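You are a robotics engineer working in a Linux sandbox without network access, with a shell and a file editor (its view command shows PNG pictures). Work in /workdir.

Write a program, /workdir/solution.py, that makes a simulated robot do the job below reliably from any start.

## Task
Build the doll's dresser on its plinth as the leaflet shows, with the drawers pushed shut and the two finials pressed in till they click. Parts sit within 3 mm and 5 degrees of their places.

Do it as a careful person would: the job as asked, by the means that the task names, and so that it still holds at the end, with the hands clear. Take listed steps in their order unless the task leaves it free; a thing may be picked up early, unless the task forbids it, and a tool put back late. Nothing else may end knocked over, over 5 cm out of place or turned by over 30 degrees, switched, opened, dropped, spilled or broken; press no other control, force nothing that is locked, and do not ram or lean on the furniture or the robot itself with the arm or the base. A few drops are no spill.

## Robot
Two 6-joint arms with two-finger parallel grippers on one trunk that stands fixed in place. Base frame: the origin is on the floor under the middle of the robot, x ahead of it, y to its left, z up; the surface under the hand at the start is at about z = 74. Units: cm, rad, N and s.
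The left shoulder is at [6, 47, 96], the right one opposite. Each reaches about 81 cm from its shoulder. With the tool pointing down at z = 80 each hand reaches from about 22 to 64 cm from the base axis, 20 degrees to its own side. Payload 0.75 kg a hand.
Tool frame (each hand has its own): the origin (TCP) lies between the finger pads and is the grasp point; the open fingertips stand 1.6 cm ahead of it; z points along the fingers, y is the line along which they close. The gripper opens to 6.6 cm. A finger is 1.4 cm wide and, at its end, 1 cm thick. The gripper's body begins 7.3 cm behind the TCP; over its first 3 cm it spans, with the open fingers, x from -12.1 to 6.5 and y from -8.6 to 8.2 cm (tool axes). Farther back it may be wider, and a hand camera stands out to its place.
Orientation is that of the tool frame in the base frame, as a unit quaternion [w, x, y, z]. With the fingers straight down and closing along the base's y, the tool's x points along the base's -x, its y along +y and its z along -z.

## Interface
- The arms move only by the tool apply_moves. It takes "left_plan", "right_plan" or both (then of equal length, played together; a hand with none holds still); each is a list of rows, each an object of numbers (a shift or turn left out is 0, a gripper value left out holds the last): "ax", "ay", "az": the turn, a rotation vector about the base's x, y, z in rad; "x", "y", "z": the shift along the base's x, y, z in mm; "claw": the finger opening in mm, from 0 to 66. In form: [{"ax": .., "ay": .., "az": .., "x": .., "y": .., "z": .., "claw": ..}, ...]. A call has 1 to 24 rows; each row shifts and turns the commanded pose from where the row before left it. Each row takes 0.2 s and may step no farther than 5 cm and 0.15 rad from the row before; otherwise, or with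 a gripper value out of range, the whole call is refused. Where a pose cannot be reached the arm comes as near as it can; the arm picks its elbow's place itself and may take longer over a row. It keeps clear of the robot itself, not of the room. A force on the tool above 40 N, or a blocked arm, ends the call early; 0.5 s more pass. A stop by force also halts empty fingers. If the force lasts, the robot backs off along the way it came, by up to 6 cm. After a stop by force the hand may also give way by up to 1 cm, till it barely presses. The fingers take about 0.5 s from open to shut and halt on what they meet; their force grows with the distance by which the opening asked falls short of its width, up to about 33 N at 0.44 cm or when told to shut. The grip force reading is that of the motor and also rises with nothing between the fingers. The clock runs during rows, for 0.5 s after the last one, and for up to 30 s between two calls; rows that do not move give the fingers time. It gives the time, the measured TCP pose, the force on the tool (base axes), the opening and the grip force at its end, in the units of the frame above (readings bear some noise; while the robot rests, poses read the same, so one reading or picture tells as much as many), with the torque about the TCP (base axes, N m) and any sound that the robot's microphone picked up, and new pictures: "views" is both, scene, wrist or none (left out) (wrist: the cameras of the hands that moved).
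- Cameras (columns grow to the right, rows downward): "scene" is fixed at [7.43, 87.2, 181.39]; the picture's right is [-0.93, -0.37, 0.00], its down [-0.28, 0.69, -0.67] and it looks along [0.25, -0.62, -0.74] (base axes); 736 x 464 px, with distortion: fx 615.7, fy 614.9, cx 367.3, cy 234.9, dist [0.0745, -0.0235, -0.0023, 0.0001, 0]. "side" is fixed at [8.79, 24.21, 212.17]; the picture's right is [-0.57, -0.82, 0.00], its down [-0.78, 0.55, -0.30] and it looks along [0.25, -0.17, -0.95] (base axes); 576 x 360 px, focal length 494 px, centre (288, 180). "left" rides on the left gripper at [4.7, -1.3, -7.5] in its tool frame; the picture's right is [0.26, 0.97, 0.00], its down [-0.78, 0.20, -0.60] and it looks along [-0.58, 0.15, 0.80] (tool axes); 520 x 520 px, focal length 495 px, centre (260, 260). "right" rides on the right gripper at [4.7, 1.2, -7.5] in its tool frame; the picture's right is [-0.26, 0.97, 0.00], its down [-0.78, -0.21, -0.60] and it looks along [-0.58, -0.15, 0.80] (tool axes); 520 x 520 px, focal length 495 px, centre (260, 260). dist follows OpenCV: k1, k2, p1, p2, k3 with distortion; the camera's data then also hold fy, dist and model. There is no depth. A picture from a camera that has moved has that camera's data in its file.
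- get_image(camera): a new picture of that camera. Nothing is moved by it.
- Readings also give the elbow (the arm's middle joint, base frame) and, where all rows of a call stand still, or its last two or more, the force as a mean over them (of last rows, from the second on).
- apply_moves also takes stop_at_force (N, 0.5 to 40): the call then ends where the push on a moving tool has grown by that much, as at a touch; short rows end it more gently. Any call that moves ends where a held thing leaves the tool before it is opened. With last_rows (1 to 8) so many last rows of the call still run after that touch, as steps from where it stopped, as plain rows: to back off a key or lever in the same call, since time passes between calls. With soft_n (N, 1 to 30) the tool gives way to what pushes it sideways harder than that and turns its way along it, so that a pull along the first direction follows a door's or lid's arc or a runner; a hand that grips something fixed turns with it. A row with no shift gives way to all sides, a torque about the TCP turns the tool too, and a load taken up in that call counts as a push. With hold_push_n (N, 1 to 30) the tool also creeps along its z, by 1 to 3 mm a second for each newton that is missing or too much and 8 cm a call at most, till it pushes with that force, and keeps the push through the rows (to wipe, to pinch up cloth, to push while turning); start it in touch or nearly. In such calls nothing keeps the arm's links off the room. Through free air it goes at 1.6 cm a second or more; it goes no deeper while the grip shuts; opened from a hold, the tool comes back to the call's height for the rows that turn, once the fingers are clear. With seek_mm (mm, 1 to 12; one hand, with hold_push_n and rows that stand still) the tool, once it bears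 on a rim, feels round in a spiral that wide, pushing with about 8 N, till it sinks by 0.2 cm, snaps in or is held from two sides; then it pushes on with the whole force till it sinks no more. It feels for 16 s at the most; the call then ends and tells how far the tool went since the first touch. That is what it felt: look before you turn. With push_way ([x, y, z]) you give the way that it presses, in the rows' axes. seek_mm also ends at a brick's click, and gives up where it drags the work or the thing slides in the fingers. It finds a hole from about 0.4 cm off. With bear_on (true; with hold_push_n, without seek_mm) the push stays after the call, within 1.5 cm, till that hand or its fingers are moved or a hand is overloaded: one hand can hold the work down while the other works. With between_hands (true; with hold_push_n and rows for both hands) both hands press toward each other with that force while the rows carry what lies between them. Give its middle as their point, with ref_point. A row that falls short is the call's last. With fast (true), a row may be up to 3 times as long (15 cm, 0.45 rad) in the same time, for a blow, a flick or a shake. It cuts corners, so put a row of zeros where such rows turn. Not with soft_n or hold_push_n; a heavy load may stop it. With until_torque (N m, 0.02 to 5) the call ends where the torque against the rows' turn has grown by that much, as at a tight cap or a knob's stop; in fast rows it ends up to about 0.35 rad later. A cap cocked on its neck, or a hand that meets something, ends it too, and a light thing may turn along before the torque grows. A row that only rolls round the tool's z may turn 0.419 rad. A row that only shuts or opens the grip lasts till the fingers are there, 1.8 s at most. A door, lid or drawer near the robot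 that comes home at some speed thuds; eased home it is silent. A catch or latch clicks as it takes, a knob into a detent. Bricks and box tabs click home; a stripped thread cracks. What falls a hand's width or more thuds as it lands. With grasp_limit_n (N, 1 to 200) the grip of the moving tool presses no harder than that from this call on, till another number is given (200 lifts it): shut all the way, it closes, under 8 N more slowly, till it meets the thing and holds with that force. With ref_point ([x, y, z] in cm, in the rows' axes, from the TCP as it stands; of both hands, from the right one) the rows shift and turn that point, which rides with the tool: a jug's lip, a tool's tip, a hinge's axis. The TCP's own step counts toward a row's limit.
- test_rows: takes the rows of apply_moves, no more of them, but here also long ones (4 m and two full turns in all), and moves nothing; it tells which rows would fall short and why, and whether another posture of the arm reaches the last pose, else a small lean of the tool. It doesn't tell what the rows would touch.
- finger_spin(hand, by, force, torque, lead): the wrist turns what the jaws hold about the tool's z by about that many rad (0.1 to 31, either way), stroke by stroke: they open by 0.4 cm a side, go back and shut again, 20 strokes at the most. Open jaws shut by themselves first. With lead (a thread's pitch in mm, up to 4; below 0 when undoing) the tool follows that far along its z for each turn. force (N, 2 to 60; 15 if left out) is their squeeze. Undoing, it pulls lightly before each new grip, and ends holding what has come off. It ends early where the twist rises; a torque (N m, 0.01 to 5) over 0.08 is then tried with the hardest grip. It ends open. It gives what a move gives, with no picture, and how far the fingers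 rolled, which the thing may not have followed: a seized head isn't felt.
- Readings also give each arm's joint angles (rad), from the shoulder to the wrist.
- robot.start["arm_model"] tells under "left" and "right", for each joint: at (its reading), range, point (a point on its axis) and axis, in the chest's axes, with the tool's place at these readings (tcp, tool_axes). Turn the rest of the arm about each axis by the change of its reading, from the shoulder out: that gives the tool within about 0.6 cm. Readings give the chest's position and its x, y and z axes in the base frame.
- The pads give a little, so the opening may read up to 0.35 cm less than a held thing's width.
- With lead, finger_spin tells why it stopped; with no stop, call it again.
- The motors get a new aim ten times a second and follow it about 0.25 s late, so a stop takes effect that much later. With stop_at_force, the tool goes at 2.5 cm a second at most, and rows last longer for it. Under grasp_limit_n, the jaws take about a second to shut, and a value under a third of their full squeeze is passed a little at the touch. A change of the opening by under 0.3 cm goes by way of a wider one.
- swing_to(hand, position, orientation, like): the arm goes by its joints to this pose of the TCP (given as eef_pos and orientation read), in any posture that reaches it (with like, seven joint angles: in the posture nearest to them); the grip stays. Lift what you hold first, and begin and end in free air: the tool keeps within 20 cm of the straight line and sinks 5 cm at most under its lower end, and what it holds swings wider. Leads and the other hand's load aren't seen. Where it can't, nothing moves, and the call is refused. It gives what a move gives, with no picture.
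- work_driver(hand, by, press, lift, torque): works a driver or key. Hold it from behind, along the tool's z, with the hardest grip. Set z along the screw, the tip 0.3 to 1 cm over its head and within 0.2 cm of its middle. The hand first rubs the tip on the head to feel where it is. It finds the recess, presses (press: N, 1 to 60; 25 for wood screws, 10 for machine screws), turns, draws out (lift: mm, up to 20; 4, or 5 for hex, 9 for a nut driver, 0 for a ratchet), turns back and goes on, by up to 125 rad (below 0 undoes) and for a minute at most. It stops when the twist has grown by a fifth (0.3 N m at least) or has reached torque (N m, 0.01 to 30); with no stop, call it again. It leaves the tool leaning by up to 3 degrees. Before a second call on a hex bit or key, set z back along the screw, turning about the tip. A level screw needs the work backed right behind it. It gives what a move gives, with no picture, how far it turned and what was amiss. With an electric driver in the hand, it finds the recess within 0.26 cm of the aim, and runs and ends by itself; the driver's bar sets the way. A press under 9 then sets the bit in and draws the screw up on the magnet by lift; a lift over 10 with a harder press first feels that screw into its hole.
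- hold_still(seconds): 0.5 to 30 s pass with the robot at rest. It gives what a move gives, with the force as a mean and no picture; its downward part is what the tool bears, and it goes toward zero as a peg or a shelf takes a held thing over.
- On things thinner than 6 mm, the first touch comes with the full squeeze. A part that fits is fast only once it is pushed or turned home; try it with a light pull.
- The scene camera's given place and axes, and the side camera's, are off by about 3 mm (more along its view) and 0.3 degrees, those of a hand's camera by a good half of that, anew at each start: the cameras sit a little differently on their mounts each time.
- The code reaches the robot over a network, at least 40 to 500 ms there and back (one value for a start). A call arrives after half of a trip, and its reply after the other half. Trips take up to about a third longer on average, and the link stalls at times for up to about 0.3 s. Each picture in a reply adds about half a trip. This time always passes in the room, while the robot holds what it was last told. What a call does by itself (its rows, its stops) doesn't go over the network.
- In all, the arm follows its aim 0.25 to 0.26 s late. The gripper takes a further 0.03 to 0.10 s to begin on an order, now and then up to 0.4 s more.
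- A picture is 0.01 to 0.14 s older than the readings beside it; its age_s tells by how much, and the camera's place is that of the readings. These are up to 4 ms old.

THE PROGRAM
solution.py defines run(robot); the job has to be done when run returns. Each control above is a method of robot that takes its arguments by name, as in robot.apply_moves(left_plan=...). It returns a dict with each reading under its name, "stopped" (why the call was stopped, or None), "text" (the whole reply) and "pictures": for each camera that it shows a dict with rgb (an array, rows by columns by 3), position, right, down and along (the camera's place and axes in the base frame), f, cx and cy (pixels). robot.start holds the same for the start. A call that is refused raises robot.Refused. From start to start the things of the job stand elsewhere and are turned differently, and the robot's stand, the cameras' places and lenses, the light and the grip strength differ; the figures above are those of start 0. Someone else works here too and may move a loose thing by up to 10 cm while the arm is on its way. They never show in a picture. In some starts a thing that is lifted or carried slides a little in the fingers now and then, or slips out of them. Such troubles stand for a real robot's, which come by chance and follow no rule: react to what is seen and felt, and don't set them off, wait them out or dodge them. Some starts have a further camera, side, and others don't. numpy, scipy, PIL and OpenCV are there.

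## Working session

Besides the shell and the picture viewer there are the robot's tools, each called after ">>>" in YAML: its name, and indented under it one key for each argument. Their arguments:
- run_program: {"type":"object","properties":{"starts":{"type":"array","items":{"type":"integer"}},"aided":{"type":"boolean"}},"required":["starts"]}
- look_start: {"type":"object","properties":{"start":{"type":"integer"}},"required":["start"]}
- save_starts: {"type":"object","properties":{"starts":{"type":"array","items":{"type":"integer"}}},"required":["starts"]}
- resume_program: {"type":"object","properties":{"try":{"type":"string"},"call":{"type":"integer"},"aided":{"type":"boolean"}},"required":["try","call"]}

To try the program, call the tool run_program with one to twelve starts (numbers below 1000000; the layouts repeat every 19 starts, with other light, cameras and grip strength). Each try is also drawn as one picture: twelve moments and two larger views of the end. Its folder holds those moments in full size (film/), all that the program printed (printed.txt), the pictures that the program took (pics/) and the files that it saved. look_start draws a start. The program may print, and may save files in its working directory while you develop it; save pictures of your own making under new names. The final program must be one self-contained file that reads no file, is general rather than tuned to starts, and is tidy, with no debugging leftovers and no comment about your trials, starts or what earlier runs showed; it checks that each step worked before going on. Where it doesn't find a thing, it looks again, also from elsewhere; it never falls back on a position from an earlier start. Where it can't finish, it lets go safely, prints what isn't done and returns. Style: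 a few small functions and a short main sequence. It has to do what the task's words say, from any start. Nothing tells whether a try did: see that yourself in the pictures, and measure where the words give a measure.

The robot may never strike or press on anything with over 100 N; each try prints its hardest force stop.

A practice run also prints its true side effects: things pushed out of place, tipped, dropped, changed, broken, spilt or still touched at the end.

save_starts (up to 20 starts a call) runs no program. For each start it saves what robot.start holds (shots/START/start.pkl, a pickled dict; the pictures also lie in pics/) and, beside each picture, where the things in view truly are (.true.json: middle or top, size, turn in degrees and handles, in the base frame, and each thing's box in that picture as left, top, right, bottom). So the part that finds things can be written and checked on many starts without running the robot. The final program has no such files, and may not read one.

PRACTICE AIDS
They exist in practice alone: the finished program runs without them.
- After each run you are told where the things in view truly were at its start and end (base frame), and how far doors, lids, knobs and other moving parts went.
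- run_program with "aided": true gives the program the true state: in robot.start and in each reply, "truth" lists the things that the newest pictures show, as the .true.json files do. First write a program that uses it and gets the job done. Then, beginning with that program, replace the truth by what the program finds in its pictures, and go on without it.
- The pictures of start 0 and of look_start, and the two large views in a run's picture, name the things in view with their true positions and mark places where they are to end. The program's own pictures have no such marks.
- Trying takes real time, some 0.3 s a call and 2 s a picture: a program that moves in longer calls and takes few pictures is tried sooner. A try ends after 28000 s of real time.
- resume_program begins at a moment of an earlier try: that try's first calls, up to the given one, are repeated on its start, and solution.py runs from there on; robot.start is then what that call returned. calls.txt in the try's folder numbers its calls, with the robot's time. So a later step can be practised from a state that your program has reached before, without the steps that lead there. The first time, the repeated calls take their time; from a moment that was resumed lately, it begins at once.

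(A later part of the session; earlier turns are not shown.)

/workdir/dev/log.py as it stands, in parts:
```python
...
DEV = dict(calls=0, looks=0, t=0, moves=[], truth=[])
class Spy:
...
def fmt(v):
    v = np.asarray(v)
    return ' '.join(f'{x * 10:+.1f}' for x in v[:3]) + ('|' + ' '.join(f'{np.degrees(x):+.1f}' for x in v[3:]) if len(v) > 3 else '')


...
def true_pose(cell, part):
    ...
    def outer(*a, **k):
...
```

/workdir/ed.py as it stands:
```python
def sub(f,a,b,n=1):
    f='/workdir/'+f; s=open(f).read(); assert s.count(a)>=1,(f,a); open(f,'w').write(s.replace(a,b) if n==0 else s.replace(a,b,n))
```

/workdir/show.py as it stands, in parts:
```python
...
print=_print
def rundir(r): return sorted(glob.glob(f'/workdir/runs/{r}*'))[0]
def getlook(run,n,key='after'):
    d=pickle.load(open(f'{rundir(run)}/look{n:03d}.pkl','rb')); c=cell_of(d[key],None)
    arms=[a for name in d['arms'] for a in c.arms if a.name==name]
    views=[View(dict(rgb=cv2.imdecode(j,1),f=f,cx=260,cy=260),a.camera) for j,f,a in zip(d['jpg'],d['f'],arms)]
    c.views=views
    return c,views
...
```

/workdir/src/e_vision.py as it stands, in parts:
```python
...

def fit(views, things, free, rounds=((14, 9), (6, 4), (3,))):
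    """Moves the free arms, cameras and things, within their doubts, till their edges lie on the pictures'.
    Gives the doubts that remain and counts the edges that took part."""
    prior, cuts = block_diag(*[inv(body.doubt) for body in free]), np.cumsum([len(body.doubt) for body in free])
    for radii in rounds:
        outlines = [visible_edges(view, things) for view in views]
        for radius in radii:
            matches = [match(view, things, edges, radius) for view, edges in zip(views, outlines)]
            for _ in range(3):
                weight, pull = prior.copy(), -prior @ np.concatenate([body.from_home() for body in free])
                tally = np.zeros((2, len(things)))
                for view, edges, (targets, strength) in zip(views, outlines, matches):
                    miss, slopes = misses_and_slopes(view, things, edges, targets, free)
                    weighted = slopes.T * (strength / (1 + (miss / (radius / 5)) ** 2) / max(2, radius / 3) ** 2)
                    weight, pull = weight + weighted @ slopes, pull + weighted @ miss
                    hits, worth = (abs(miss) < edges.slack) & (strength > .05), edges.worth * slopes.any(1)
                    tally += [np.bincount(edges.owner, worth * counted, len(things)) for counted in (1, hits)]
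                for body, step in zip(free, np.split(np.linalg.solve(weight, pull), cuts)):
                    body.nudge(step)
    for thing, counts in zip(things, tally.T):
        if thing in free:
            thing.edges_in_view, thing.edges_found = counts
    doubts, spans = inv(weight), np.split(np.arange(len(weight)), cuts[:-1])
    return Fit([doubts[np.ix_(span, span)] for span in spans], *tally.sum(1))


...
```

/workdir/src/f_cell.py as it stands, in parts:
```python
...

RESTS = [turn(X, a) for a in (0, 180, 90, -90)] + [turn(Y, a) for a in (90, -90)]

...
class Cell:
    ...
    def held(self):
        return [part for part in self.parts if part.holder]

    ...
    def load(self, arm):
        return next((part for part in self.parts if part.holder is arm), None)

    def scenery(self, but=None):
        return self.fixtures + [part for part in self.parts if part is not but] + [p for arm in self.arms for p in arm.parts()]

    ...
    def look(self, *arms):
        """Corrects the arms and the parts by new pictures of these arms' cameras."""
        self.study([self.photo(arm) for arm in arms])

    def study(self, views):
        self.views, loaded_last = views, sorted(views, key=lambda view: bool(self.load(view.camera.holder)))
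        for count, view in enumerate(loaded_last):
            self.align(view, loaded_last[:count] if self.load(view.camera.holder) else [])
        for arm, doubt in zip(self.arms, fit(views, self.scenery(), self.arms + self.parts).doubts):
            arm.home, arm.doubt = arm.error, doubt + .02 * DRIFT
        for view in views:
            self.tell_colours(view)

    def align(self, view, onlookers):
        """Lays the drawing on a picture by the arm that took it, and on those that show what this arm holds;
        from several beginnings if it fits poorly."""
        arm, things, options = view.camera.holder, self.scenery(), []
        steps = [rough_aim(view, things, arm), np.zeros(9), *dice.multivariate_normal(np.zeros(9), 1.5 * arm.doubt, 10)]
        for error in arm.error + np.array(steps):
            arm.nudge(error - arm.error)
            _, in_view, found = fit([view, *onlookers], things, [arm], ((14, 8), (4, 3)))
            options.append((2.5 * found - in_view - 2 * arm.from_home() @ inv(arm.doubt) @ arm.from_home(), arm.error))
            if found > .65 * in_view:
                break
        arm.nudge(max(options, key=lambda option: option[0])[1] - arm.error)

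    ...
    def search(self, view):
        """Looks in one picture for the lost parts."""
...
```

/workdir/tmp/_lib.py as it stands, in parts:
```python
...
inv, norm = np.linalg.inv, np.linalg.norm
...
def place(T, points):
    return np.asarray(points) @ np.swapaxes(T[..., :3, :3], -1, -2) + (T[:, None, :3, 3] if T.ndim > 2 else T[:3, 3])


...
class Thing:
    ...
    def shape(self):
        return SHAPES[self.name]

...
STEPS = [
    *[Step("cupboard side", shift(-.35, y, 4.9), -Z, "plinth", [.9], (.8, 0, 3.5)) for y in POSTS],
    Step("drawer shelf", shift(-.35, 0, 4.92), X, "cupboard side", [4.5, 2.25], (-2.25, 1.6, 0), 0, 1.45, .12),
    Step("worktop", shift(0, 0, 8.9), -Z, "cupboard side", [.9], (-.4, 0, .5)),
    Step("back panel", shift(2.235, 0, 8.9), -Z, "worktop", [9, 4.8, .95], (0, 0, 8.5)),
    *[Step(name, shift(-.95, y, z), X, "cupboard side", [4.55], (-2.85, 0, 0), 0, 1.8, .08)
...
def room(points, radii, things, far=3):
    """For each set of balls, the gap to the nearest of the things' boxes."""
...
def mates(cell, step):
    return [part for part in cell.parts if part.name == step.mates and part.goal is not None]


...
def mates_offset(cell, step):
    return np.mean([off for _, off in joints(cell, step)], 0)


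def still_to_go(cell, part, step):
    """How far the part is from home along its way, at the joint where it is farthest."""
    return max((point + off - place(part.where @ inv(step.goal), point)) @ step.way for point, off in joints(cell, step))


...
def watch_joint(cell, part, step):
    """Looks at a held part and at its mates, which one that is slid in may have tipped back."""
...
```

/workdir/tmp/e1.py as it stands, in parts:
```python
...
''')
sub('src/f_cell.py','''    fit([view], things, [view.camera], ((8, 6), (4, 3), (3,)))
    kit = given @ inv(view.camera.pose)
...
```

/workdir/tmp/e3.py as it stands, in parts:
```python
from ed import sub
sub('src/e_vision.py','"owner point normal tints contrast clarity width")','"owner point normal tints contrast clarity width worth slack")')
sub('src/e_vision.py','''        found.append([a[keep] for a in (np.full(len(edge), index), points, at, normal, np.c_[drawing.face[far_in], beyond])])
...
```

```bash
cd /workdir && cat > tmp/e5.py <<'EOF'
from ed import sub
sub('src/e_vision.py','''def fit(views, things, free, rounds=((14, 9), (6, 4), (3,))):
    """Moves the free arms, cameras and things, within their doubts, till their edges lie on the pictures'.
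    Gives the doubts that remain and counts the edges that took part."""
    prior, cuts = block_diag(*[inv(body.doubt) for body in free]), np.cumsum([len(body.doubt) for body in free])
''','''def fit(views, things, free, rounds=((14, 9), (6, 4), (3,)), together=0):
    """Moves the free arms, cameras and things, within their doubts and along a step that they may take together,
    till their edges lie on the pictures'. Gives the doubts that remain and counts the edges that took part."""
    prior = inv(block_diag(*[body.doubt for body in free]) + np.outer(together, together))
    cuts = np.cumsum([len(body.doubt) for body in free])
''')
sub('src/f_cell.py','''        for arm, doubt in zip(self.arms, fit(views, self.scenery(), self.arms + self.parts).doubts):
''','''        for arm, doubt in zip(self.arms, fit(views, self.scenery(), self.arms + self.parts, together=self.sway()).doubts):
''')
sub('src/f_cell.py','''    def align(self, view, onlookers):''','''    def sway(self):
        """The likely step of the arms and the parts when a held part, if it is in touch, tips the dresser back."""
        standing = [part for part in self.parts if part.goal is not None and part.name != "plinth"]
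        touched = any(room(place(part.where, part.shape.points)[None], 0, standing) < .25 for part in self.held)
        steps = [np.r_[np.cross(Y, part.home[:3, 3] - HEEL), Y] * (part in standing) for part in self.parts]
        return .03 * touched * np.concatenate([np.zeros(18), *steps])

    def align(self, view, onlookers):''')
sub('src/f_cell.py','''RESTS = [''','''HEEL = np.array([1.9, 0, 1.4])
RESTS = [''')
EOF
PYTHONPATH=. python3 tmp/e5.py && cat > tmp/t84.py <<'EOF'
"""re-study all looks after pushes of shelves at gate 2; compare togo and mates with truth"""
import os,sys; os.environ['OMP_NUM_THREADS']='1'; os.environ['OPENBLAS_NUM_THREADS']='1'; sys.path.insert(0,'/workdir')
from show import *
import show,re,multiprocessing
def err(c,p): return np.array(true_pose(c,p).split()[1:4],float)
def one(a):
    run,n,i=a; step=STEPS[i]; c0,_=getlook(run,n); c,views=getlook(run,n,'before'); DEV['truth']=pickle.load(open(f'{rundir(run)}/look{n:03d}.pkl','rb'))['truth']
    if not c.held: return ''
    p=c.held[0]; c.look=lambda *a:c.study(views)
    try: left=watch_joint(c,p,step)
    except Mishap as e: left=np.nan
    s=f'{run[-2:]}:{n} s{i}'
    for x in (c0,c):
        p=x.held[0]; s+=f" | togo {still_to_go(x,p,step):.2f} off {fmt(mates_offset(x,step))} err part {fmt(err(x,p)/10)} mates x "+' '.join(f'{err(x,m)[0]:+.1f}' for m in mates(x,step))
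    return s+(' MISHAP' if np.isnan(left) else '')
J=[]
for d in sorted(glob.glob(f'runs/{sys.argv[1]}*')):
    on=False
    for l in open(d+'/log.txt'):
        if m:=re.search(r'=== STEP (\d+)',l): i=int(m[1]); on=False
        if re.search(r'pass_gate (1.2|2.25)',l): on=True
        if re.search('let_go|recover',l): on=False
        if on and (m:=re.search(r' look(\d+) ',l)): J.append((d[5:],int(m[1]),i))
with multiprocessing.Pool(2) as P: print('\n'.join(P.map(one,J)))
EOF
python3 tmp/t84.py 019
```

```text
38:22 s3 | togo 1.88 off +0.6 +1.1 +0.6 err part +0.3 -0.5 +0.1 mates x +0.8 +0.5 +1.4 | togo 1.88 off +1.0 +1.1 +1.3 err part -0.2 -0.6 -0.1 mates x +0.6 -0.0 +1.1
38:83 s12 | togo 0.94 off +0.3 -0.7 +0.3 err part +0.1 -0.1 +0.1 mates x -0.4 +1.6 | togo 1.05 off +1.3 -0.3 +0.5 err part -0.1 +0.1 -0.1 mates x -1.1 -0.2
38:84 s12 | togo 0.74 off +0.7 -2.1 +0.4 err part +1.6 -1.6 +1.2 mates x +2.9 +5.4 | togo 1.00 off +4.5 -0.6 +0.9 err part +0.3 -0.7 -0.3 mates x -0.7 +0.5
39:22 s3 | togo 1.93 off +1.4 +0.5 +0.9 err part +0.1 -0.2 +0.1 mates x -0.3 +0.1 +0.7 | togo 1.92 off +1.5 +0.2 +1.7 err part -0.0 -0.2 -0.4 mates x -0.4 +0.0 +0.5
39:83 s12 | togo 0.97 off +0.7 -0.9 +0.8 err part +0.2 -0.5 -0.1 mates x +1.4 +3.8 | togo 1.03 off +2.2 -0.5 +1.8 err part -0.2 -0.4 -0.4 mates x +0.0 +0.8
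39:84 s12 | togo 0.47 off +0.6 -0.7 +0.7 err part +0.9 -0.0 +0.3 mates x +2.6 +3.8 | togo 0.57 off +2.0 -0.4 +1.8 err part +0.7 +0.3 +0.0 mates x +1.4 +0.8
39:93 s13 | togo 0.83 off +0.5 -0.4 +0.3 err part +1.4 -0.4 -0.3 mates x +0.6 +1.8 | togo 0.87 off +1.5 -0.6 +0.4 err part +1.1 -0.4 -0.6 mates x -0.2 +0.9
40:23 s3 | togo 1.86 off +0.4 +1.1 +0.7 err part +0.3 +0.2 -0.4 mates x +0.2 +0.2 +0.8 | togo 1.86 off +0.8 +0.9 +1.1 err part -0.1 +0.2 -0.5 mates x -0.2 -0.3 +0.5
40:89 s12 | togo 0.88 off +0.8 -0.8 +0.5 err part +1.0 -0.3 +0.2 mates x +3.0 +0.8 | togo 1.07 off +2.4 +0.1 +1.1 err part +0.4 -0.2 -0.0 mates x +0.2 -0.1
40:90 s12 | togo 0.60 off +0.9 +0.1 +0.7 err part +0.9 -0.0 -0.6 mates x +1.1 +2.4 | togo 0.65 off +1.8 +0.3 +1.2 err part +0.5 +0.1 -0.8 mates x +0.4 +0.6
40:100 s13 | togo 0.88 off +0.4 +0.1 +0.2 err part +1.0 -1.0 -0.3 mates x +0.6 +1.8 | togo 0.94 off +1.6 -0.2 +0.4 err part +0.6 -1.0 -0.6 mates x -0.2 +0.5
41:23 s3 | togo 1.90 off +0.5 -0.1 +0.6 err part +0.5 -0.1 -0.0 mates x +0.2 -0.0 -0.2 | togo 1.89 off +0.6 +0.1 +0.9 err part +0.4 +0.1 -0.3 mates x +0.1 -0.1 -0.4
41:90 s12 | togo 0.84 off +0.3 -0.9 +0.2 err part -1.9 -0.8 +0.0 mates x +2.6 +1.7 | togo 1.00 off +1.3 -0.6 +0.5 err part -0.8 -0.4 -0.4 mates x +1.4 +0.3
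41:99 s13 | togo 0.88 off +0.3 +0.9 +0.2 err part +0.0 +0.0 -0.4 mates x +1.6 +2.3 | togo 1.02 off +1.5 +0.5 +0.5 err part +0.0 +0.0 -0.7 mates x +0.4 +1.3
41:107 s13 | togo 0.91 off +0.4 -1.5 +0.2 err part -0.2 -1.2 -0.7 mates x +3.3 +3.3 | togo 1.20 off +3.1 -1.7 +1.2 err part +0.5 -0.1 -1.9 mates x +2.5 -0.2
41:108 s13 | togo 1.87 off -0.5 +1.5 -0.0 err part -0.6 -0.4 -0.8 mates x +0.0 -2.2 | togo 1.87 off -1.0 +1.2 -0.0 err part -0.1 -0.1 -1.0 mates x +0.4 -1.8
41:109 s13 | togo 0.86 off +0.8 -1.8 +0.2 err part -0.4 -0.6 -0.1 mates x +2.4 +1.4 | togo 1.12 off +3.2 -0.0 +0.8 err part -0.1 +0.2 -0.5 mates x +0.4 -0.6
42:20 s3 | togo 1.84 off +0.4 -0.6 +0.6 err part +0.2 -0.5 +0.7 mates x +0.2 -0.2 +1.4 | togo 1.84 off +0.6 -0.5 +0.9 err part -0.1 -0.6 +0.5 mates x -0.1 -0.5 +1.3
43:22 s3 | togo 1.90 off +0.1 +0.2 +0.1 err part +0.4 +0.1 +0.6 mates x +0.2 +0.4 +0.6 | togo 1.91 off +0.1 +0.1 +0.1 err part +0.4 +0.1 +0.4 mates x +0.2 +0.4 +0.6
43:86 s12 | togo 0.86 off +0.4 -0.2 +0.4 err part +0.9 +0.5 -0.5 mates x +2.2 +0.7 | togo 0.99 off +1.4 +0.3 +0.8 err part +0.5 +0.4 -0.5 mates x +0.3 +0.1
43:87 s12 | togo 0.53 off +0.3 +0.0 +0.5 err part +0.6 +0.8 -0.0 mates x +0.6 +1.2 | togo 0.51 off +0.7 +0.2 +0.5 err part +0.3 +0.5 -0.1 mates x +0.2 +0.8
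43:96 s13 | togo 0.95 off +0.9 +1.8 +0.2 err part +0.6 +0.8 +0.0 mates x +3.2 +1.6 | togo 1.21 off +4.0 +0.7 +1.3 err part -0.4 +0.8 +0.0 mates x -0.1 -0.3
43:97 s13 | togo 1.57 off -0.9 -1.2 -0.3 err part +0.4 +0.0 -0.2 mates x -2.0 +0.4 | togo 1.64 off -1.4 -1.1 -0.3 err part +1.0 -0.2 -0.7 mates x -1.6 +0.9
43:98 s13 | togo 0.98 off +0.9 +1.6 +0.2 err part +0.6 +0.2 -0.0 mates x +3.2 +1.6 | togo 1.11 off +2.8 +1.0 +0.8 err part -0.0 +0.1 -0.0 mates x +1.6 -0.1
43:99 s13 | togo 1.56 off -0.7 -1.6 -0.2 err part +0.3 +0.3 +0.5 mates x -2.3 +0.4 | togo 1.62 off -1.3 -1.4 -0.2 err part +1.0 +0.1 +0.1 mates x -1.8 +0.9
43:100 s13 | togo 0.94 off +0.6 -0.3 +0.3 err part +0.6 +0.1 -0.4 mates x -0.2 +1.4 | togo 1.00 off +1.0 -0.4 +0.4 err part +0.3 +0.1 -0.4 mates x -0.5 +0.9
43:101 s13 | togo 0.49 off +0.1 -0.4 +0.1 err part +0.6 +0.3 +0.1 mates x -0.8 +1.6 | togo 0.54 off +0.2 -0.3 +0.1 err part +0.6 +0.2 +0.1 mates x -0.8 +1.5
44:30 s3 | togo 2.51 off +0.4 -0.9 +0.1 err part -0.4 +0.4 +0.1 mates x +1.6 -0.6 +0.2 | togo 2.66 off +1.0 -2.3 +0.6 err part -0.5 +0.4 -0.2 mates x -0.0 -0.7 +0.2
44:31 s3 | togo 2.79 off +0.1 -1.0 +0.0 err part +0.5 -0.5 +0.3 mates x +0.5 -0.5 +0.2 | togo 2.78 off +0.1 -1.0 +0.0 err part +0.5 -0.5 +0.1 mates x +0.5 -0.5 +0.2
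44:32 s3 | togo 1.85 off +0.4 -0.1 +0.2 err part +0.1 +0.4 +0.2 mates x +0.3 +0.4 -0.3 | togo 1.84 off +0.5 -0.2 +0.4 err part -0.0 +0.5 -0.1 mates x +0.2 +0.2 -0.3
45:25 s3 | togo 1.93 off +0.8 -0.6 +1.1 err part +0.0 +0.2 -0.0 mates x -0.2 +1.4 +1.0 | togo 1.93 off +1.9 +0.0 +1.8 err part -0.3 +0.1 -0.3 mates x -0.5 -0.0 -0.7
45:84 s12 | togo 0.91 off +0.8 +0.2 +0.7 err part +1.2 +0.2 -0.5 mates x +0.0 +0.7 | togo 0.94 off +1.5 +0.4 +0.7 err part +0.7 +0.2 -0.8 mates x -0.8 -0.1
45:85 s12 | togo 0.47 off +0.4 -1.6 +0.3 err part +0.9 +0.3 -0.6 mates x +3.7 +3.2 | togo 0.64 off +2.6 -0.7 +2.4 err part +0.7 +0.4 -0.8 mates x -0.1 +0.5
45:94 s13 | togo 1.10 off +0.6 +1.9 +0.1 err part +0.8 -0.1 +0.1 mates x +4.7 +4.4 | togo 1.28 off +3.7 +1.0 +0.7 err part -0.3 -0.2 -0.1 mates x +2.1 +1.6
45:95 s13 | togo 1.52 off -0.5 -1.4 +0.0 err part +0.6 +0.1 +0.4 mates x +0.3 -0.3 | togo 1.55 off -0.3 -1.4 -0.0 err part +0.7 +0.0 +0.2 mates x +0.2 -0.6
45:96 s13 | togo 0.85 off +0.9 +0.3 +0.6 err part +1.2 -0.4 -0.3 mates x +0.8 +0.0 | togo 0.85 off +1.7 +0.1 +0.7 err part +0.6 -0.5 -0.3 mates x +0.1 -0.6
47:24 s3 | togo 1.81 off -0.0 +0.1 +0.1 err part +0.2 -0.0 +0.4 mates x +1.1 +0.1 -0.6 | togo 1.80 off +0.0 +0.1 +0.2 err part +0.1 -0.0 +0.2 mates x +1.0 +0.1 -0.7
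53:27 s3 | togo 1.82 off +0.6 +0.1 +0.3 err part +0.6 -0.0 +0.3 mates x -0.1 +0.5 +1.3 | togo 1.82 off +0.6 -0.1 +0.5 err part +0.5 +0.0 +0.1 mates x +0.0 +0.3 +1.5
53:96 s12 | togo 0.90 off +0.6 -0.2 +0.7 err part +1.2 -0.6 -0.3 mates x +0.7 +1.4 | togo 0.94 off +1.5 +0.1 +0.8 err part +0.7 -0.6 -0.5 mates x -0.1 +0.4
53:97 s12 | togo 0.50 off +0.7 -0.7 +0.6 err part +1.0 -0.8 -0.5 mates x +3.2 +1.0 | togo 0.54 off +1.5 -0.4 +0.7 err part +0.8 -0.5 -0.7 mates x +2.1 +0.3
53:106 s13 | togo 0.73 off +0.7 +0.4 +0.3 err part +1.2 +0.1 +0.3 mates x +1.4 +2.7 | togo 0.85 off +2.2 -0.2 +0.6 err part +0.8 +0.1 +0.1 mates x -0.1 +1.5
55:28 s3 | togo 1.90 off +0.4 -1.0 +0.6 err part +0.9 +0.0 -0.2 mates x +1.4 +1.0 +0.9 | togo 1.89 off +0.8 -0.7 +0.9 err part +0.5 +0.2 -0.4 mates x +1.1 +0.6 +0.5
55:96 s12 | togo 0.89 off +0.4 -2.1 +0.2 err part -0.9 -0.9 -0.3 mates x +3.6 +1.4 | togo 1.10 off +2.5 -1.0 +0.7 err part -1.0 -0.5 -0.6 mates x +1.1 -1.0
55:97 s12 | togo 0.57 off +0.5 -2.8 +0.2 err part -0.2 -2.1 +1.2 mates x +8.5 +6.2 | togo 1.17 off +6.9 +0.2 +1.6 err part -0.5 -0.6 -0.4 mates x +1.0 -0.5
56:42 s3 | togo 2.00 off +1.1 -0.3 +1.0 err part +0.2 -0.7 +0.7 mates x +0.2 +0.4 +0.6 | togo 2.01 off +1.2 -0.2 +1.5 err part +0.1 -0.4 -0.1 mates x +0.1 +0.2 +0.5
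56:43 s3 | togo 1.76 off +1.3 -0.4 +1.1 err part +0.5 -0.7 +0.7 mates x -0.1 +0.3 +0.7 | togo 1.77 off +1.5 -0.3 +1.7 err part +0.2 -0.8 +0.2 mates x -0.3 -0.0 +0.4
56:113 s12 | togo 0.98 off +0.5 -2.7 +0.4 err part +0.0 -1.1 +0.2 mates x +2.2 +5.5 | togo 1.23 off +3.9 -1.4 +0.9 err part -0.7 -0.9 -0.4 mates x -1.1 +1.4
56:114 s12 | togo 0.74 off +0.5 -2.8 +0.3 err part +1.4 -1.1 +0.1 mates x +5.3 +6.2 | togo 1.11 off +5.3 -0.6 +1.3 err part +0.7 -0.7 -0.8 mates x +0.1 +1.0
56:129 s12 | togo 1.12 off +0.3 -1.6 -0.1 err part +2.4 -1.8 +1.8 mates x +9.6 +7.9 | togo 1.70 off +8.1 -0.7 +1.9 err part +0.5 -0.1 -0.8 mates x +0.5 -0.8
56:130 s12 | togo 1.46 off -0.6 +0.6 -0.1 err part -0.0 -0.6 -0.1 mates x -0.2 +0.4 | togo 1.51 off -0.9 +0.4 -0.2 err part +0.5 -0.5 -0.3 mates x +0.1 +0.8
56:131 s12 | togo 0.77 off -0.3 +1.2 +0.0 err part -0.2 +0.4 -0.4 mates x +0.4 +0.3 | togo 0.78 off -0.4 +1.0 -0.0 err part +0.1 +0.6 -0.6 mates x +0.5 +0.4
```

```bash
cd /workdir; ls; wc -l src/*.py; cat src/i_skills.py
```

```text
an1.py
an2.py
an3.py
ba.py
bench.py
brief.sh
build.py
crop.py
dev
dims.py
ed.py
f.sh
fake.py
fing.py
kin.py
lg.sh
lib.py
mksurvey.py
model0.py
pics
resume.py
runs
shots
show.py
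solution.py
src
start0
survey1.py
tmp
tools.py
vis0.py
    65 src/a_math.py
   205 src/b_shapes.py
    97 src/c_things.py
   206 src/d_arm.py
   250 src/e_vision.py
   226 src/f_cell.py
   187 src/g_room.py
   225 src/h_plan.py
   335 src/i_skills.py
   184 src/j_main.py
  1980 total

# ---------------------------------------------------------------- looking for parts

LOOKOUTS = [(-7, 22), (-7, -24), (-9, 3), (-7, -8), (4, 20), (4, -20), (-18, 26), (-18, -26), (-18, 0), (6, 0),
            (-4, 38), (-4, -38)]
FROM_ABOVE, FROM_ASIDE = np.array([-.5, -.3, 1]), np.array([-1, -.4, .5])


def check(cell, *arms):
    """Looks; a part that has gone from its place on the mat is sought in the same pictures."""
    cell.look(*arms)
    cell.seek([part for part in cell.parts if part.missed and part.doubt is ON_MAT])


def look_down_on(cell, x, y):
    """Looks at a place of the mat with the nearer of the free hands."""
    arm = min(cell.arms, key=lambda arm: abs(arm.base[1, 3] - y) + 100 * bool(cell.load(arm)))
    posture = viewpoint(cell, arm, np.array([x, y, 0.]), FROM_ABOVE * (1, arm.sign, 1), (34, 40))
    go_to_work(cell, arm, [arm.tool(posture)], OPEN)
    check(cell, arm)
    if not arm.calibrated:
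        cell.calibrate(*cell.views)
    cell.search(*cell.views)


def survey(cell):
    """Looks over the mat, place by place, till all parts are known and both cameras are calibrated."""
    for x, y in LOOKOUTS:
        if cell.lost or not all(arm.calibrated for arm in cell.arms):
            look_down_on(cell, x, y)


def go_watched(cell, arm, poses, point, opening=None):
    """Takes an arm to the first of its working poses, and the other hand's camera to where it sees a point."""
    watcher, postures = arm.other, arm.solve(np.array(poses))
    if not np.isfinite(postures).all():
        raise Mishap(f"that is out of the {arm.name} arm's reach")

    def watch():
        side, beside = FROM_ASIDE * (1, watcher.sign, 1), arm_balls(arm, [*postures[::-1], arm.angles], OPEN, cell.load(arm))
        travel(cell, watcher, viewpoint(cell, watcher, point, side, (20, 24, 29, 35), beside), OPEN)

    try:
        watch()
        travel(cell, arm, postures[0], opening)
    except Mishap:
        travel(cell, watcher, RESTING)
        travel(cell, arm, postures[0], opening)
        with contextlib.suppress(Mishap):
            watch()


def refind(cell, part, guesses):
    """Tries other poses for a part whose edges fit the last pictures poorly; tells whether it is seen then."""
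    if not part.clearly_seen:
        rivals = [Thing(part.name, T, 4 * part.doubt, part.holder) for T in [part.pose, *guesses]]
        for best in cell.fitting(cell.views, rivals, but=part)[:1]:
            if best.fits_better_than(part):
                part.pose, part.edges_found, part.edges_in_view = best.pose, best.edges_found, best.edges_in_view
    return part.seen


def check_hold(cell, part, *arms):
    """Finds how a part sits in the fingers, by these arms' cameras or both; tells how far it has slid."""
    if part.holder.opening < EMPTY:
        raise Mishap(f"the {part.name} has slipped out of the fingers")
    check(cell, *arms or cell.arms)
    slides = [shift(x, 0, z) for x, z in ((.6, 0), (-.6, 0), (0, .6), (0, 1.2), (.6, .8), (-.6, .8))]
    swings = [turn(Y, side * angle) for angle in (5, 10, 16, 23, 31, 40, 50, 62, 75, 90) for side in (1, -1)]
    askew = part.home[:3, :3] @ skew(part.name, inv(part.home))
    squarings = [moved(np.eye(4), np.r_[0, 0, 0, -share * askew]) for share in (.5, 1) if part.doubt is ASKEW]
    guesses = [shift(*PAD) @ slip @ shift(*-PAD) @ part.home for slip in squarings + slides + swings]
    if not refind(cell, part, guesses) and part.edges_in_view > 1.5 * part.enough_edges:
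        raise Mishap(f"the {part.name} is not to be seen in the {part.holder.name} hand")
    slip, part.home = norm(part.from_home() * (1, 1, 1, 4, 4, 4)), part.pose
    return slip


def view_dresser(cell):
    """Looks at the dresser from its front with each free hand."""
    free = [arm for arm in cell.arms if not cell.load(arm)]
    middle = Z * max(part.goal[2, 3] for part in cell.parts if part.goal is not None) / 2
    for arm in free:
        other, side = arm.other, FROM_ASIDE * (1, 1.5 * arm.sign, 1)
        beside = arm_balls(other, other.angles, OPEN, cell.load(other))
        travel(cell, arm, viewpoint(cell, arm, middle, side, (27, 31, 35), beside), OPEN)
    check(cell, *free)


# ---------------------------------------------------------------- handling

GENTLY, FIRMLY = 8, 200


def take(cell, part, leg, then=()):
    """Closes a hand on a part, where it lies or where the other hand holds it."""
    arm, planned, name = leg.arm, part.where, part.name

    def tool(before):
        return part.where @ leg.tool @ shift(z=-before)

    go_to_work(cell, arm, [tool(BACK_OFF), tool(0), *then], OPEN)
    for _ in range(3):
        if part.holder:
            check_hold(cell, part)
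        else:
            check(cell, arm)
            cell.seek([part] if part in cell.parts and not part.seen else [])
        if part not in cell.parts or part.name != name or norm(step_to(planned, part.where) * (1, 1, 1, 6, 6, 6)) > 2:
            raise Mishap(f"the {name} is not where it was")
        if norm(step_to(arm.where, tool(BACK_OFF))[:3]) < 1:
            break
        arm.go(tool(BACK_OFF))
    askew = norm(skew(name, leg.tool))
    may_jam = askew > .06 and leg.width < 1
    arm.run_up(tool(1.5), tool(0)[:3, 2], .17 - .3 * askew, clear_of(leg.width + may_jam))
    arm.slide(tool(0))
    if norm(step_to(arm.where, tool(0))[:3]) > .45:
        raise arm.snag(f"does not get its fingers round the {name}")
    arm.grip(0, grasp_limit_n=GENTLY if may_jam else FIRMLY)
    if not leg.width - .4 < arm.opening < leg.width + .7:
        raise Mishap(f"the fingers closed to {arm.opening} cm on the {name}")


def back_off(arm, width):
    arm.grip(clear_of(width))
    arm.slide(arm.where @ shift(z=-1.2))
    arm.go(arm.where @ shift(z=1.2 - BACK_OFF))


def hold(part, leg):
    part.expect(inv(leg.tool), ASKEW if norm(skew(part.name, leg.tool)) > .06 else GRIPPED, leg.arm)
    part.width, leg.arm.clicked = leg.width, False


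def pick_up(cell, part, leg, berth):
    lift = shift(*-berth.way * berth.length)
    take(cell, part, leg, [lift @ part.where @ leg.tool])
    hold(part, leg)
    leg.arm.slide(lift @ leg.arm.where)
    if part.doubt is ASKEW:
        leg.arm.grip(0, grasp_limit_n=FIRMLY)
        check_hold(cell, part, leg.arm)


def let_go(part):
    arm = part.holder
    part.expect(part.where, LET_GO)
    part.clicked = arm.clicked
    back_off(arm, part.width)


def meeting(cell, part, leg):
    """The holder's joint angles at which the other hand can best take the part over."""
    giver, count = part.holder, 6000
    tools = np.array([inv(part.pose), leg.tool])
    middle = np.mean([arm.base[:3, 3] for arm in cell.arms], 0)
    at = np.c_[dice.uniform(-17, -8, count), middle[1] + dice.uniform(-8, 8, count), dice.uniform(9, 20, count)]
    poses = pose(at, Rotation.random(count, random_state=dice).as_matrix()) @ shift(*-tools[:, :3, 3].mean(0))
    visits = [(arm, arm.solve(poses @ tool @ shift(z=-back))) for arm, tool in zip((giver, leg.arm), tools) for back in (0, BACK_OFF)]
    cost = sum(strain(q) + .05 * np.square(np.nan_to_num(q[:, 3])) for _, q in visits) + at[:, 2] / 10
    cost += sum(np.maximum((poses @ tool @ arm.camera.pose)[:, 2, 2] + .4, 0) for arm, tool in zip((giver, leg.arm), tools))
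    best = np.argsort(cost)[:min(200, np.isfinite(cost).sum())]
    if len(best):
        gaps = [room_for_arm(arm, q[best], OPEN, cell.obstacles()) for arm, q in visits]
        gaps.append(room(place(poses[best], part.shape.points), 0, cell.obstacles()))
        gaps.append(.8 + ball_gaps(arm_balls(giver, visits[0][1][best], clear_of(part.width)),
                                   arm_balls(leg.arm, visits[2][1][best], clear_of(leg.width))).diagonal())
        cost = cost[best] + tightness(np.min(gaps, 0), 1.8, 3)
        if np.isfinite(cost).any():
            return visits[0][1][best[cost.argmin()]]
    raise Mishap(f"the hands cannot meet with the {part.name}")


def hand_over(cell, part, leg):
    giver, width = part.holder, part.width
    go_to_work(cell, giver, [giver.tool(meeting(cell, part, leg))])
    check_hold(cell, part, giver)
    take(cell, part, leg)
    hold(part, leg)
    back_off(giver, width)


def lay_down(cell, part, berth, look=True):
    arm = part.holder

    def tool(above):
        return shift(z=above) @ berth.pose @ inv(part.pose)

    go_to_work(cell, arm, [tool(berth.length), tool(0) @ shift(z=-BACK_OFF), tool(0)])
    if look and check_hold(cell, part, arm) > 1:
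        raise Mishap(f"the {part.name} has shifted in the fingers")
    with contextlib.suppress(*[Mishap] * (not look)):
        arm.go(tool(.5))
        arm.slide(tool(-.15))
    let_go(part)
    part.expect(pose((*part.pose[:2, 3], berth.pose[2, 3]), berth.pose[:3, :3]), ON_MAT)


# ---------------------------------------------------------------- joining

FINGERTIPS = np.array([(x, y, 1.6) for x in both(.6) for y in both(.85)])
PEEP = 3.5


def mates(cell, step):
    return [part for part in cell.parts if part.name == step.mates and part.goal is not None]


def joints(cell, step):
    """For each mate of a step, the point where the part will first touch it, and how far that lies off its place."""
    for mate in mates(cell, step):
        point = np.clip(place(inv(mate.goal), step.goal[:3, 3] - 10 * step.way), mate.shape.low, mate.shape.high)
        yield place(mate.goal, point), place(mate.pose, point) - place(mate.goal, point)


def mates_offset(cell, step):
    return np.mean([off for _, off in joints(cell, step)], 0)


def still_to_go(cell, part, step):
    """How far the part is from home along its way, at the joint where it is farthest."""
    return max((point + off - place(part.where @ inv(step.goal), point)) @ step.way for point, off in joints(cell, step))


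def short_of_goal(part, step):
    return step_to(part.where, step.goal)[:3] @ step.way


def in_line(cell, part, step):
    """Whether a part lies in its joints, be it not yet home."""
    aside = np.cross(step_to(step.goal, part.where)[:3] - mates_offset(cell, step), step.way)
    askew = np.cross(part.where[:3, 2], Z) if part.name == "finial" else step_to(step.goal, part.where)[3:]
    return norm(aside) < .4 and norm(askew) < .13 and -.35 < still_to_go(cell, part, step) < step.gates[-1] - .2


def found_in_joints(cell, part, step):
    """Seeks a part in the last pictures along the line on which it goes in."""
    return refind(cell, part, [shift(*-step.way * back) @ step.goal for back in (0, .4, .8, 1.3, 1.8)])


def watch_joint(cell, part, step):
    """Looks at a held part and at its mates, which one that is slid in may have tipped back."""
    for mate in mates(cell, step):
        mate.pose = mate.home
    if check_hold(cell, part) > .7:
        raise Mishap(f"the {part.name} has shifted in the fingers")
    for mate in mates(cell, step) if step.way[0] else ():
        heel = mate.goal @ shift(mate.shape.high[0], 0, mate.shape.low[2] + .9)
        refind(cell, mate, [heel @ turn(Y, angle) @ inv(heel) @ mate.goal for angle in (3, 6, 10, 15)])
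    if all(mate.missed for mate in mates(cell, step)):
        raise Mishap(f"the {step.mates} is not in its place")
    return still_to_go(cell, part, step)


def tool_for(part, step, before, aside=0):
    """The tool's pose at which a held part is so far before its goal."""
    return shift(*aside - step.way * before) @ step.goal @ inv(part.pose)


def pass_gate(cell, part, step, gate):
    """Pushes a held part through a gate; where it sticks, it is drawn back and aimed a little otherwise.
    Past the first gate the mates lean sideways as the part leads them, so it follows them that way no longer."""
    arm, first = part.holder, gate == step.gates[0]
    length = .65 if first else min(.65, step.gates[0] - gate - .8)
    for attempt in range(7):
        offset = mates_offset(cell, step) * (1 if first else np.maximum(step.way, Z))
        aside = offset + step.high * Z + np.cross(dice.normal(0, .025 * min(attempt, 3), 3), step.way)
        arm.run_up(tool_for(part, step, gate + .35, aside), step.way, .07, length=length)
        for depth in (.5, .8):
            arm.slide(tool_for(part, step, gate - depth, aside))
            if arm.clicked or (left := watch_joint(cell, part, step)) < gate - .3:
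                return
            if left > gate - .05 or (mates_offset(cell, step) - offset) @ step.way > .3:
                break
        arm.slide(shift(*-step.way * (gate + .6 - short_of_goal(part, step))) @ arm.where)
        watch_joint(cell, part, step)
    raise Mishap(f"the {part.name} does not go in")


def fit_in(cell, part, step):
    """Leads a held part through its gates, while the other hand's camera watches too, and lets go."""
    arm, last = part.holder, tool_for(part, step, step.short)
    mouth = step.goal[:3, 3] + step.way * ((part.shape.starts @ step.way).max() - step.gates[0])
    go_watched(cell, arm, [tool_for(part, step, step.gates[0] + 1.2), last @ shift(z=-BACK_OFF), last], mouth)
    watch_joint(cell, part, step)
    for gate in step.gates:
        if still_to_go(cell, part, step) > gate - .3:
            pass_gate(cell, part, step, gate)
    rest = still_to_go(cell, part, step) - step.short
    end = tool_for(part, step, short_of_goal(part, step) - rest - .12, step.high / 2 * Z)
    for force in (0, 2, 4, 6) if part.name == "finial" else [0]:
        if rest > .1 and not arm.clicked:
            arm.slide(end, force * step.way)
    let_go(part)


@functools.cache
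def pokes():
    """Poses of a shut hand that points more or less along z and has the foremost bit of its tips at the origin."""
    turns = np.array([turn(Z, bearing) @ turn(Y, tilt) @ turn(Z, roll - bearing) for tilt in range(0, 60, 12)
                      for bearing in range(0, 360, 30 if tilt else 360) for roll in range(0, 360, 30)])
    corners = place(turns, FINGERTIPS)
    weights = np.exp(corners[..., 2:] / .3)
    foremost = np.c_[((weights * corners).sum(1) / weights.sum(1))[:, :2], corners[..., 2].max(1)]
    return pose(-foremost) @ turns


def press(cell, part, step, force):
    """Pushes a part home with shut fingers, after a look between them."""
    facing = turn(Y, 90 if step.way[0] else 180) @ pokes()

    def tool(part_at, before):
        return shift(*place(part_at, step.spot) - before * step.way) @ facing

    options = []
    for arm in cell.arms:
        start, end = arm.solve(tool(part.where, 2.5)), arm.solve(tool(step.goal, .5))
        cost = strain(start) + 3 * strain(end) + .4 * abs(np.nan_to_num(start) - arm.angles).sum(1)
        cost += 5 - 5 * facing[:, :3, 2] @ step.way + 2 * step.way[0] * abs(facing[:, 2, 2])
        fine = np.isfinite(cost)
        cost[fine] += tightness(room_for_arm(arm, start[fine], PEEP, cell.obstacles()), .5, 1.5)
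        cost[fine] += tightness(room_for_arm(arm, end[fine], 0, cell.obstacles(but=part) + [Thing(part.name, step.goal)]), .2, .5)
        options.append((cost.min(), arm, cost.argmin()))
    cost, arm, choice = min(options, key=lambda option: option[0])
    if not np.isfinite(cost):
        raise Mishap(f"no fingertip gets at the {part.name}")
    facing, arm.clicked = facing[choice], False
    go_watched(cell, arm, [tool(part.where, 2.5), tool(step.goal, 0)], place(part.where, step.spot), PEEP)
    check(cell, *cell.arms)
    arm.run_up(tool(part.where, .6), step.way, .12, 0)
    arm.slide(tool(shift(*mates_offset(cell, step) * (1 - abs(step.way))) @ step.goal, -.15), force * step.way)
    arm.slide(shift(*-step.way) @ arm.where)
    arm.go(tool(step.goal, 2.5 + short_of_goal(part, step)), PEEP)
    part.pose, part.clicked = step.goal, part.clicked or arm.clicked
```

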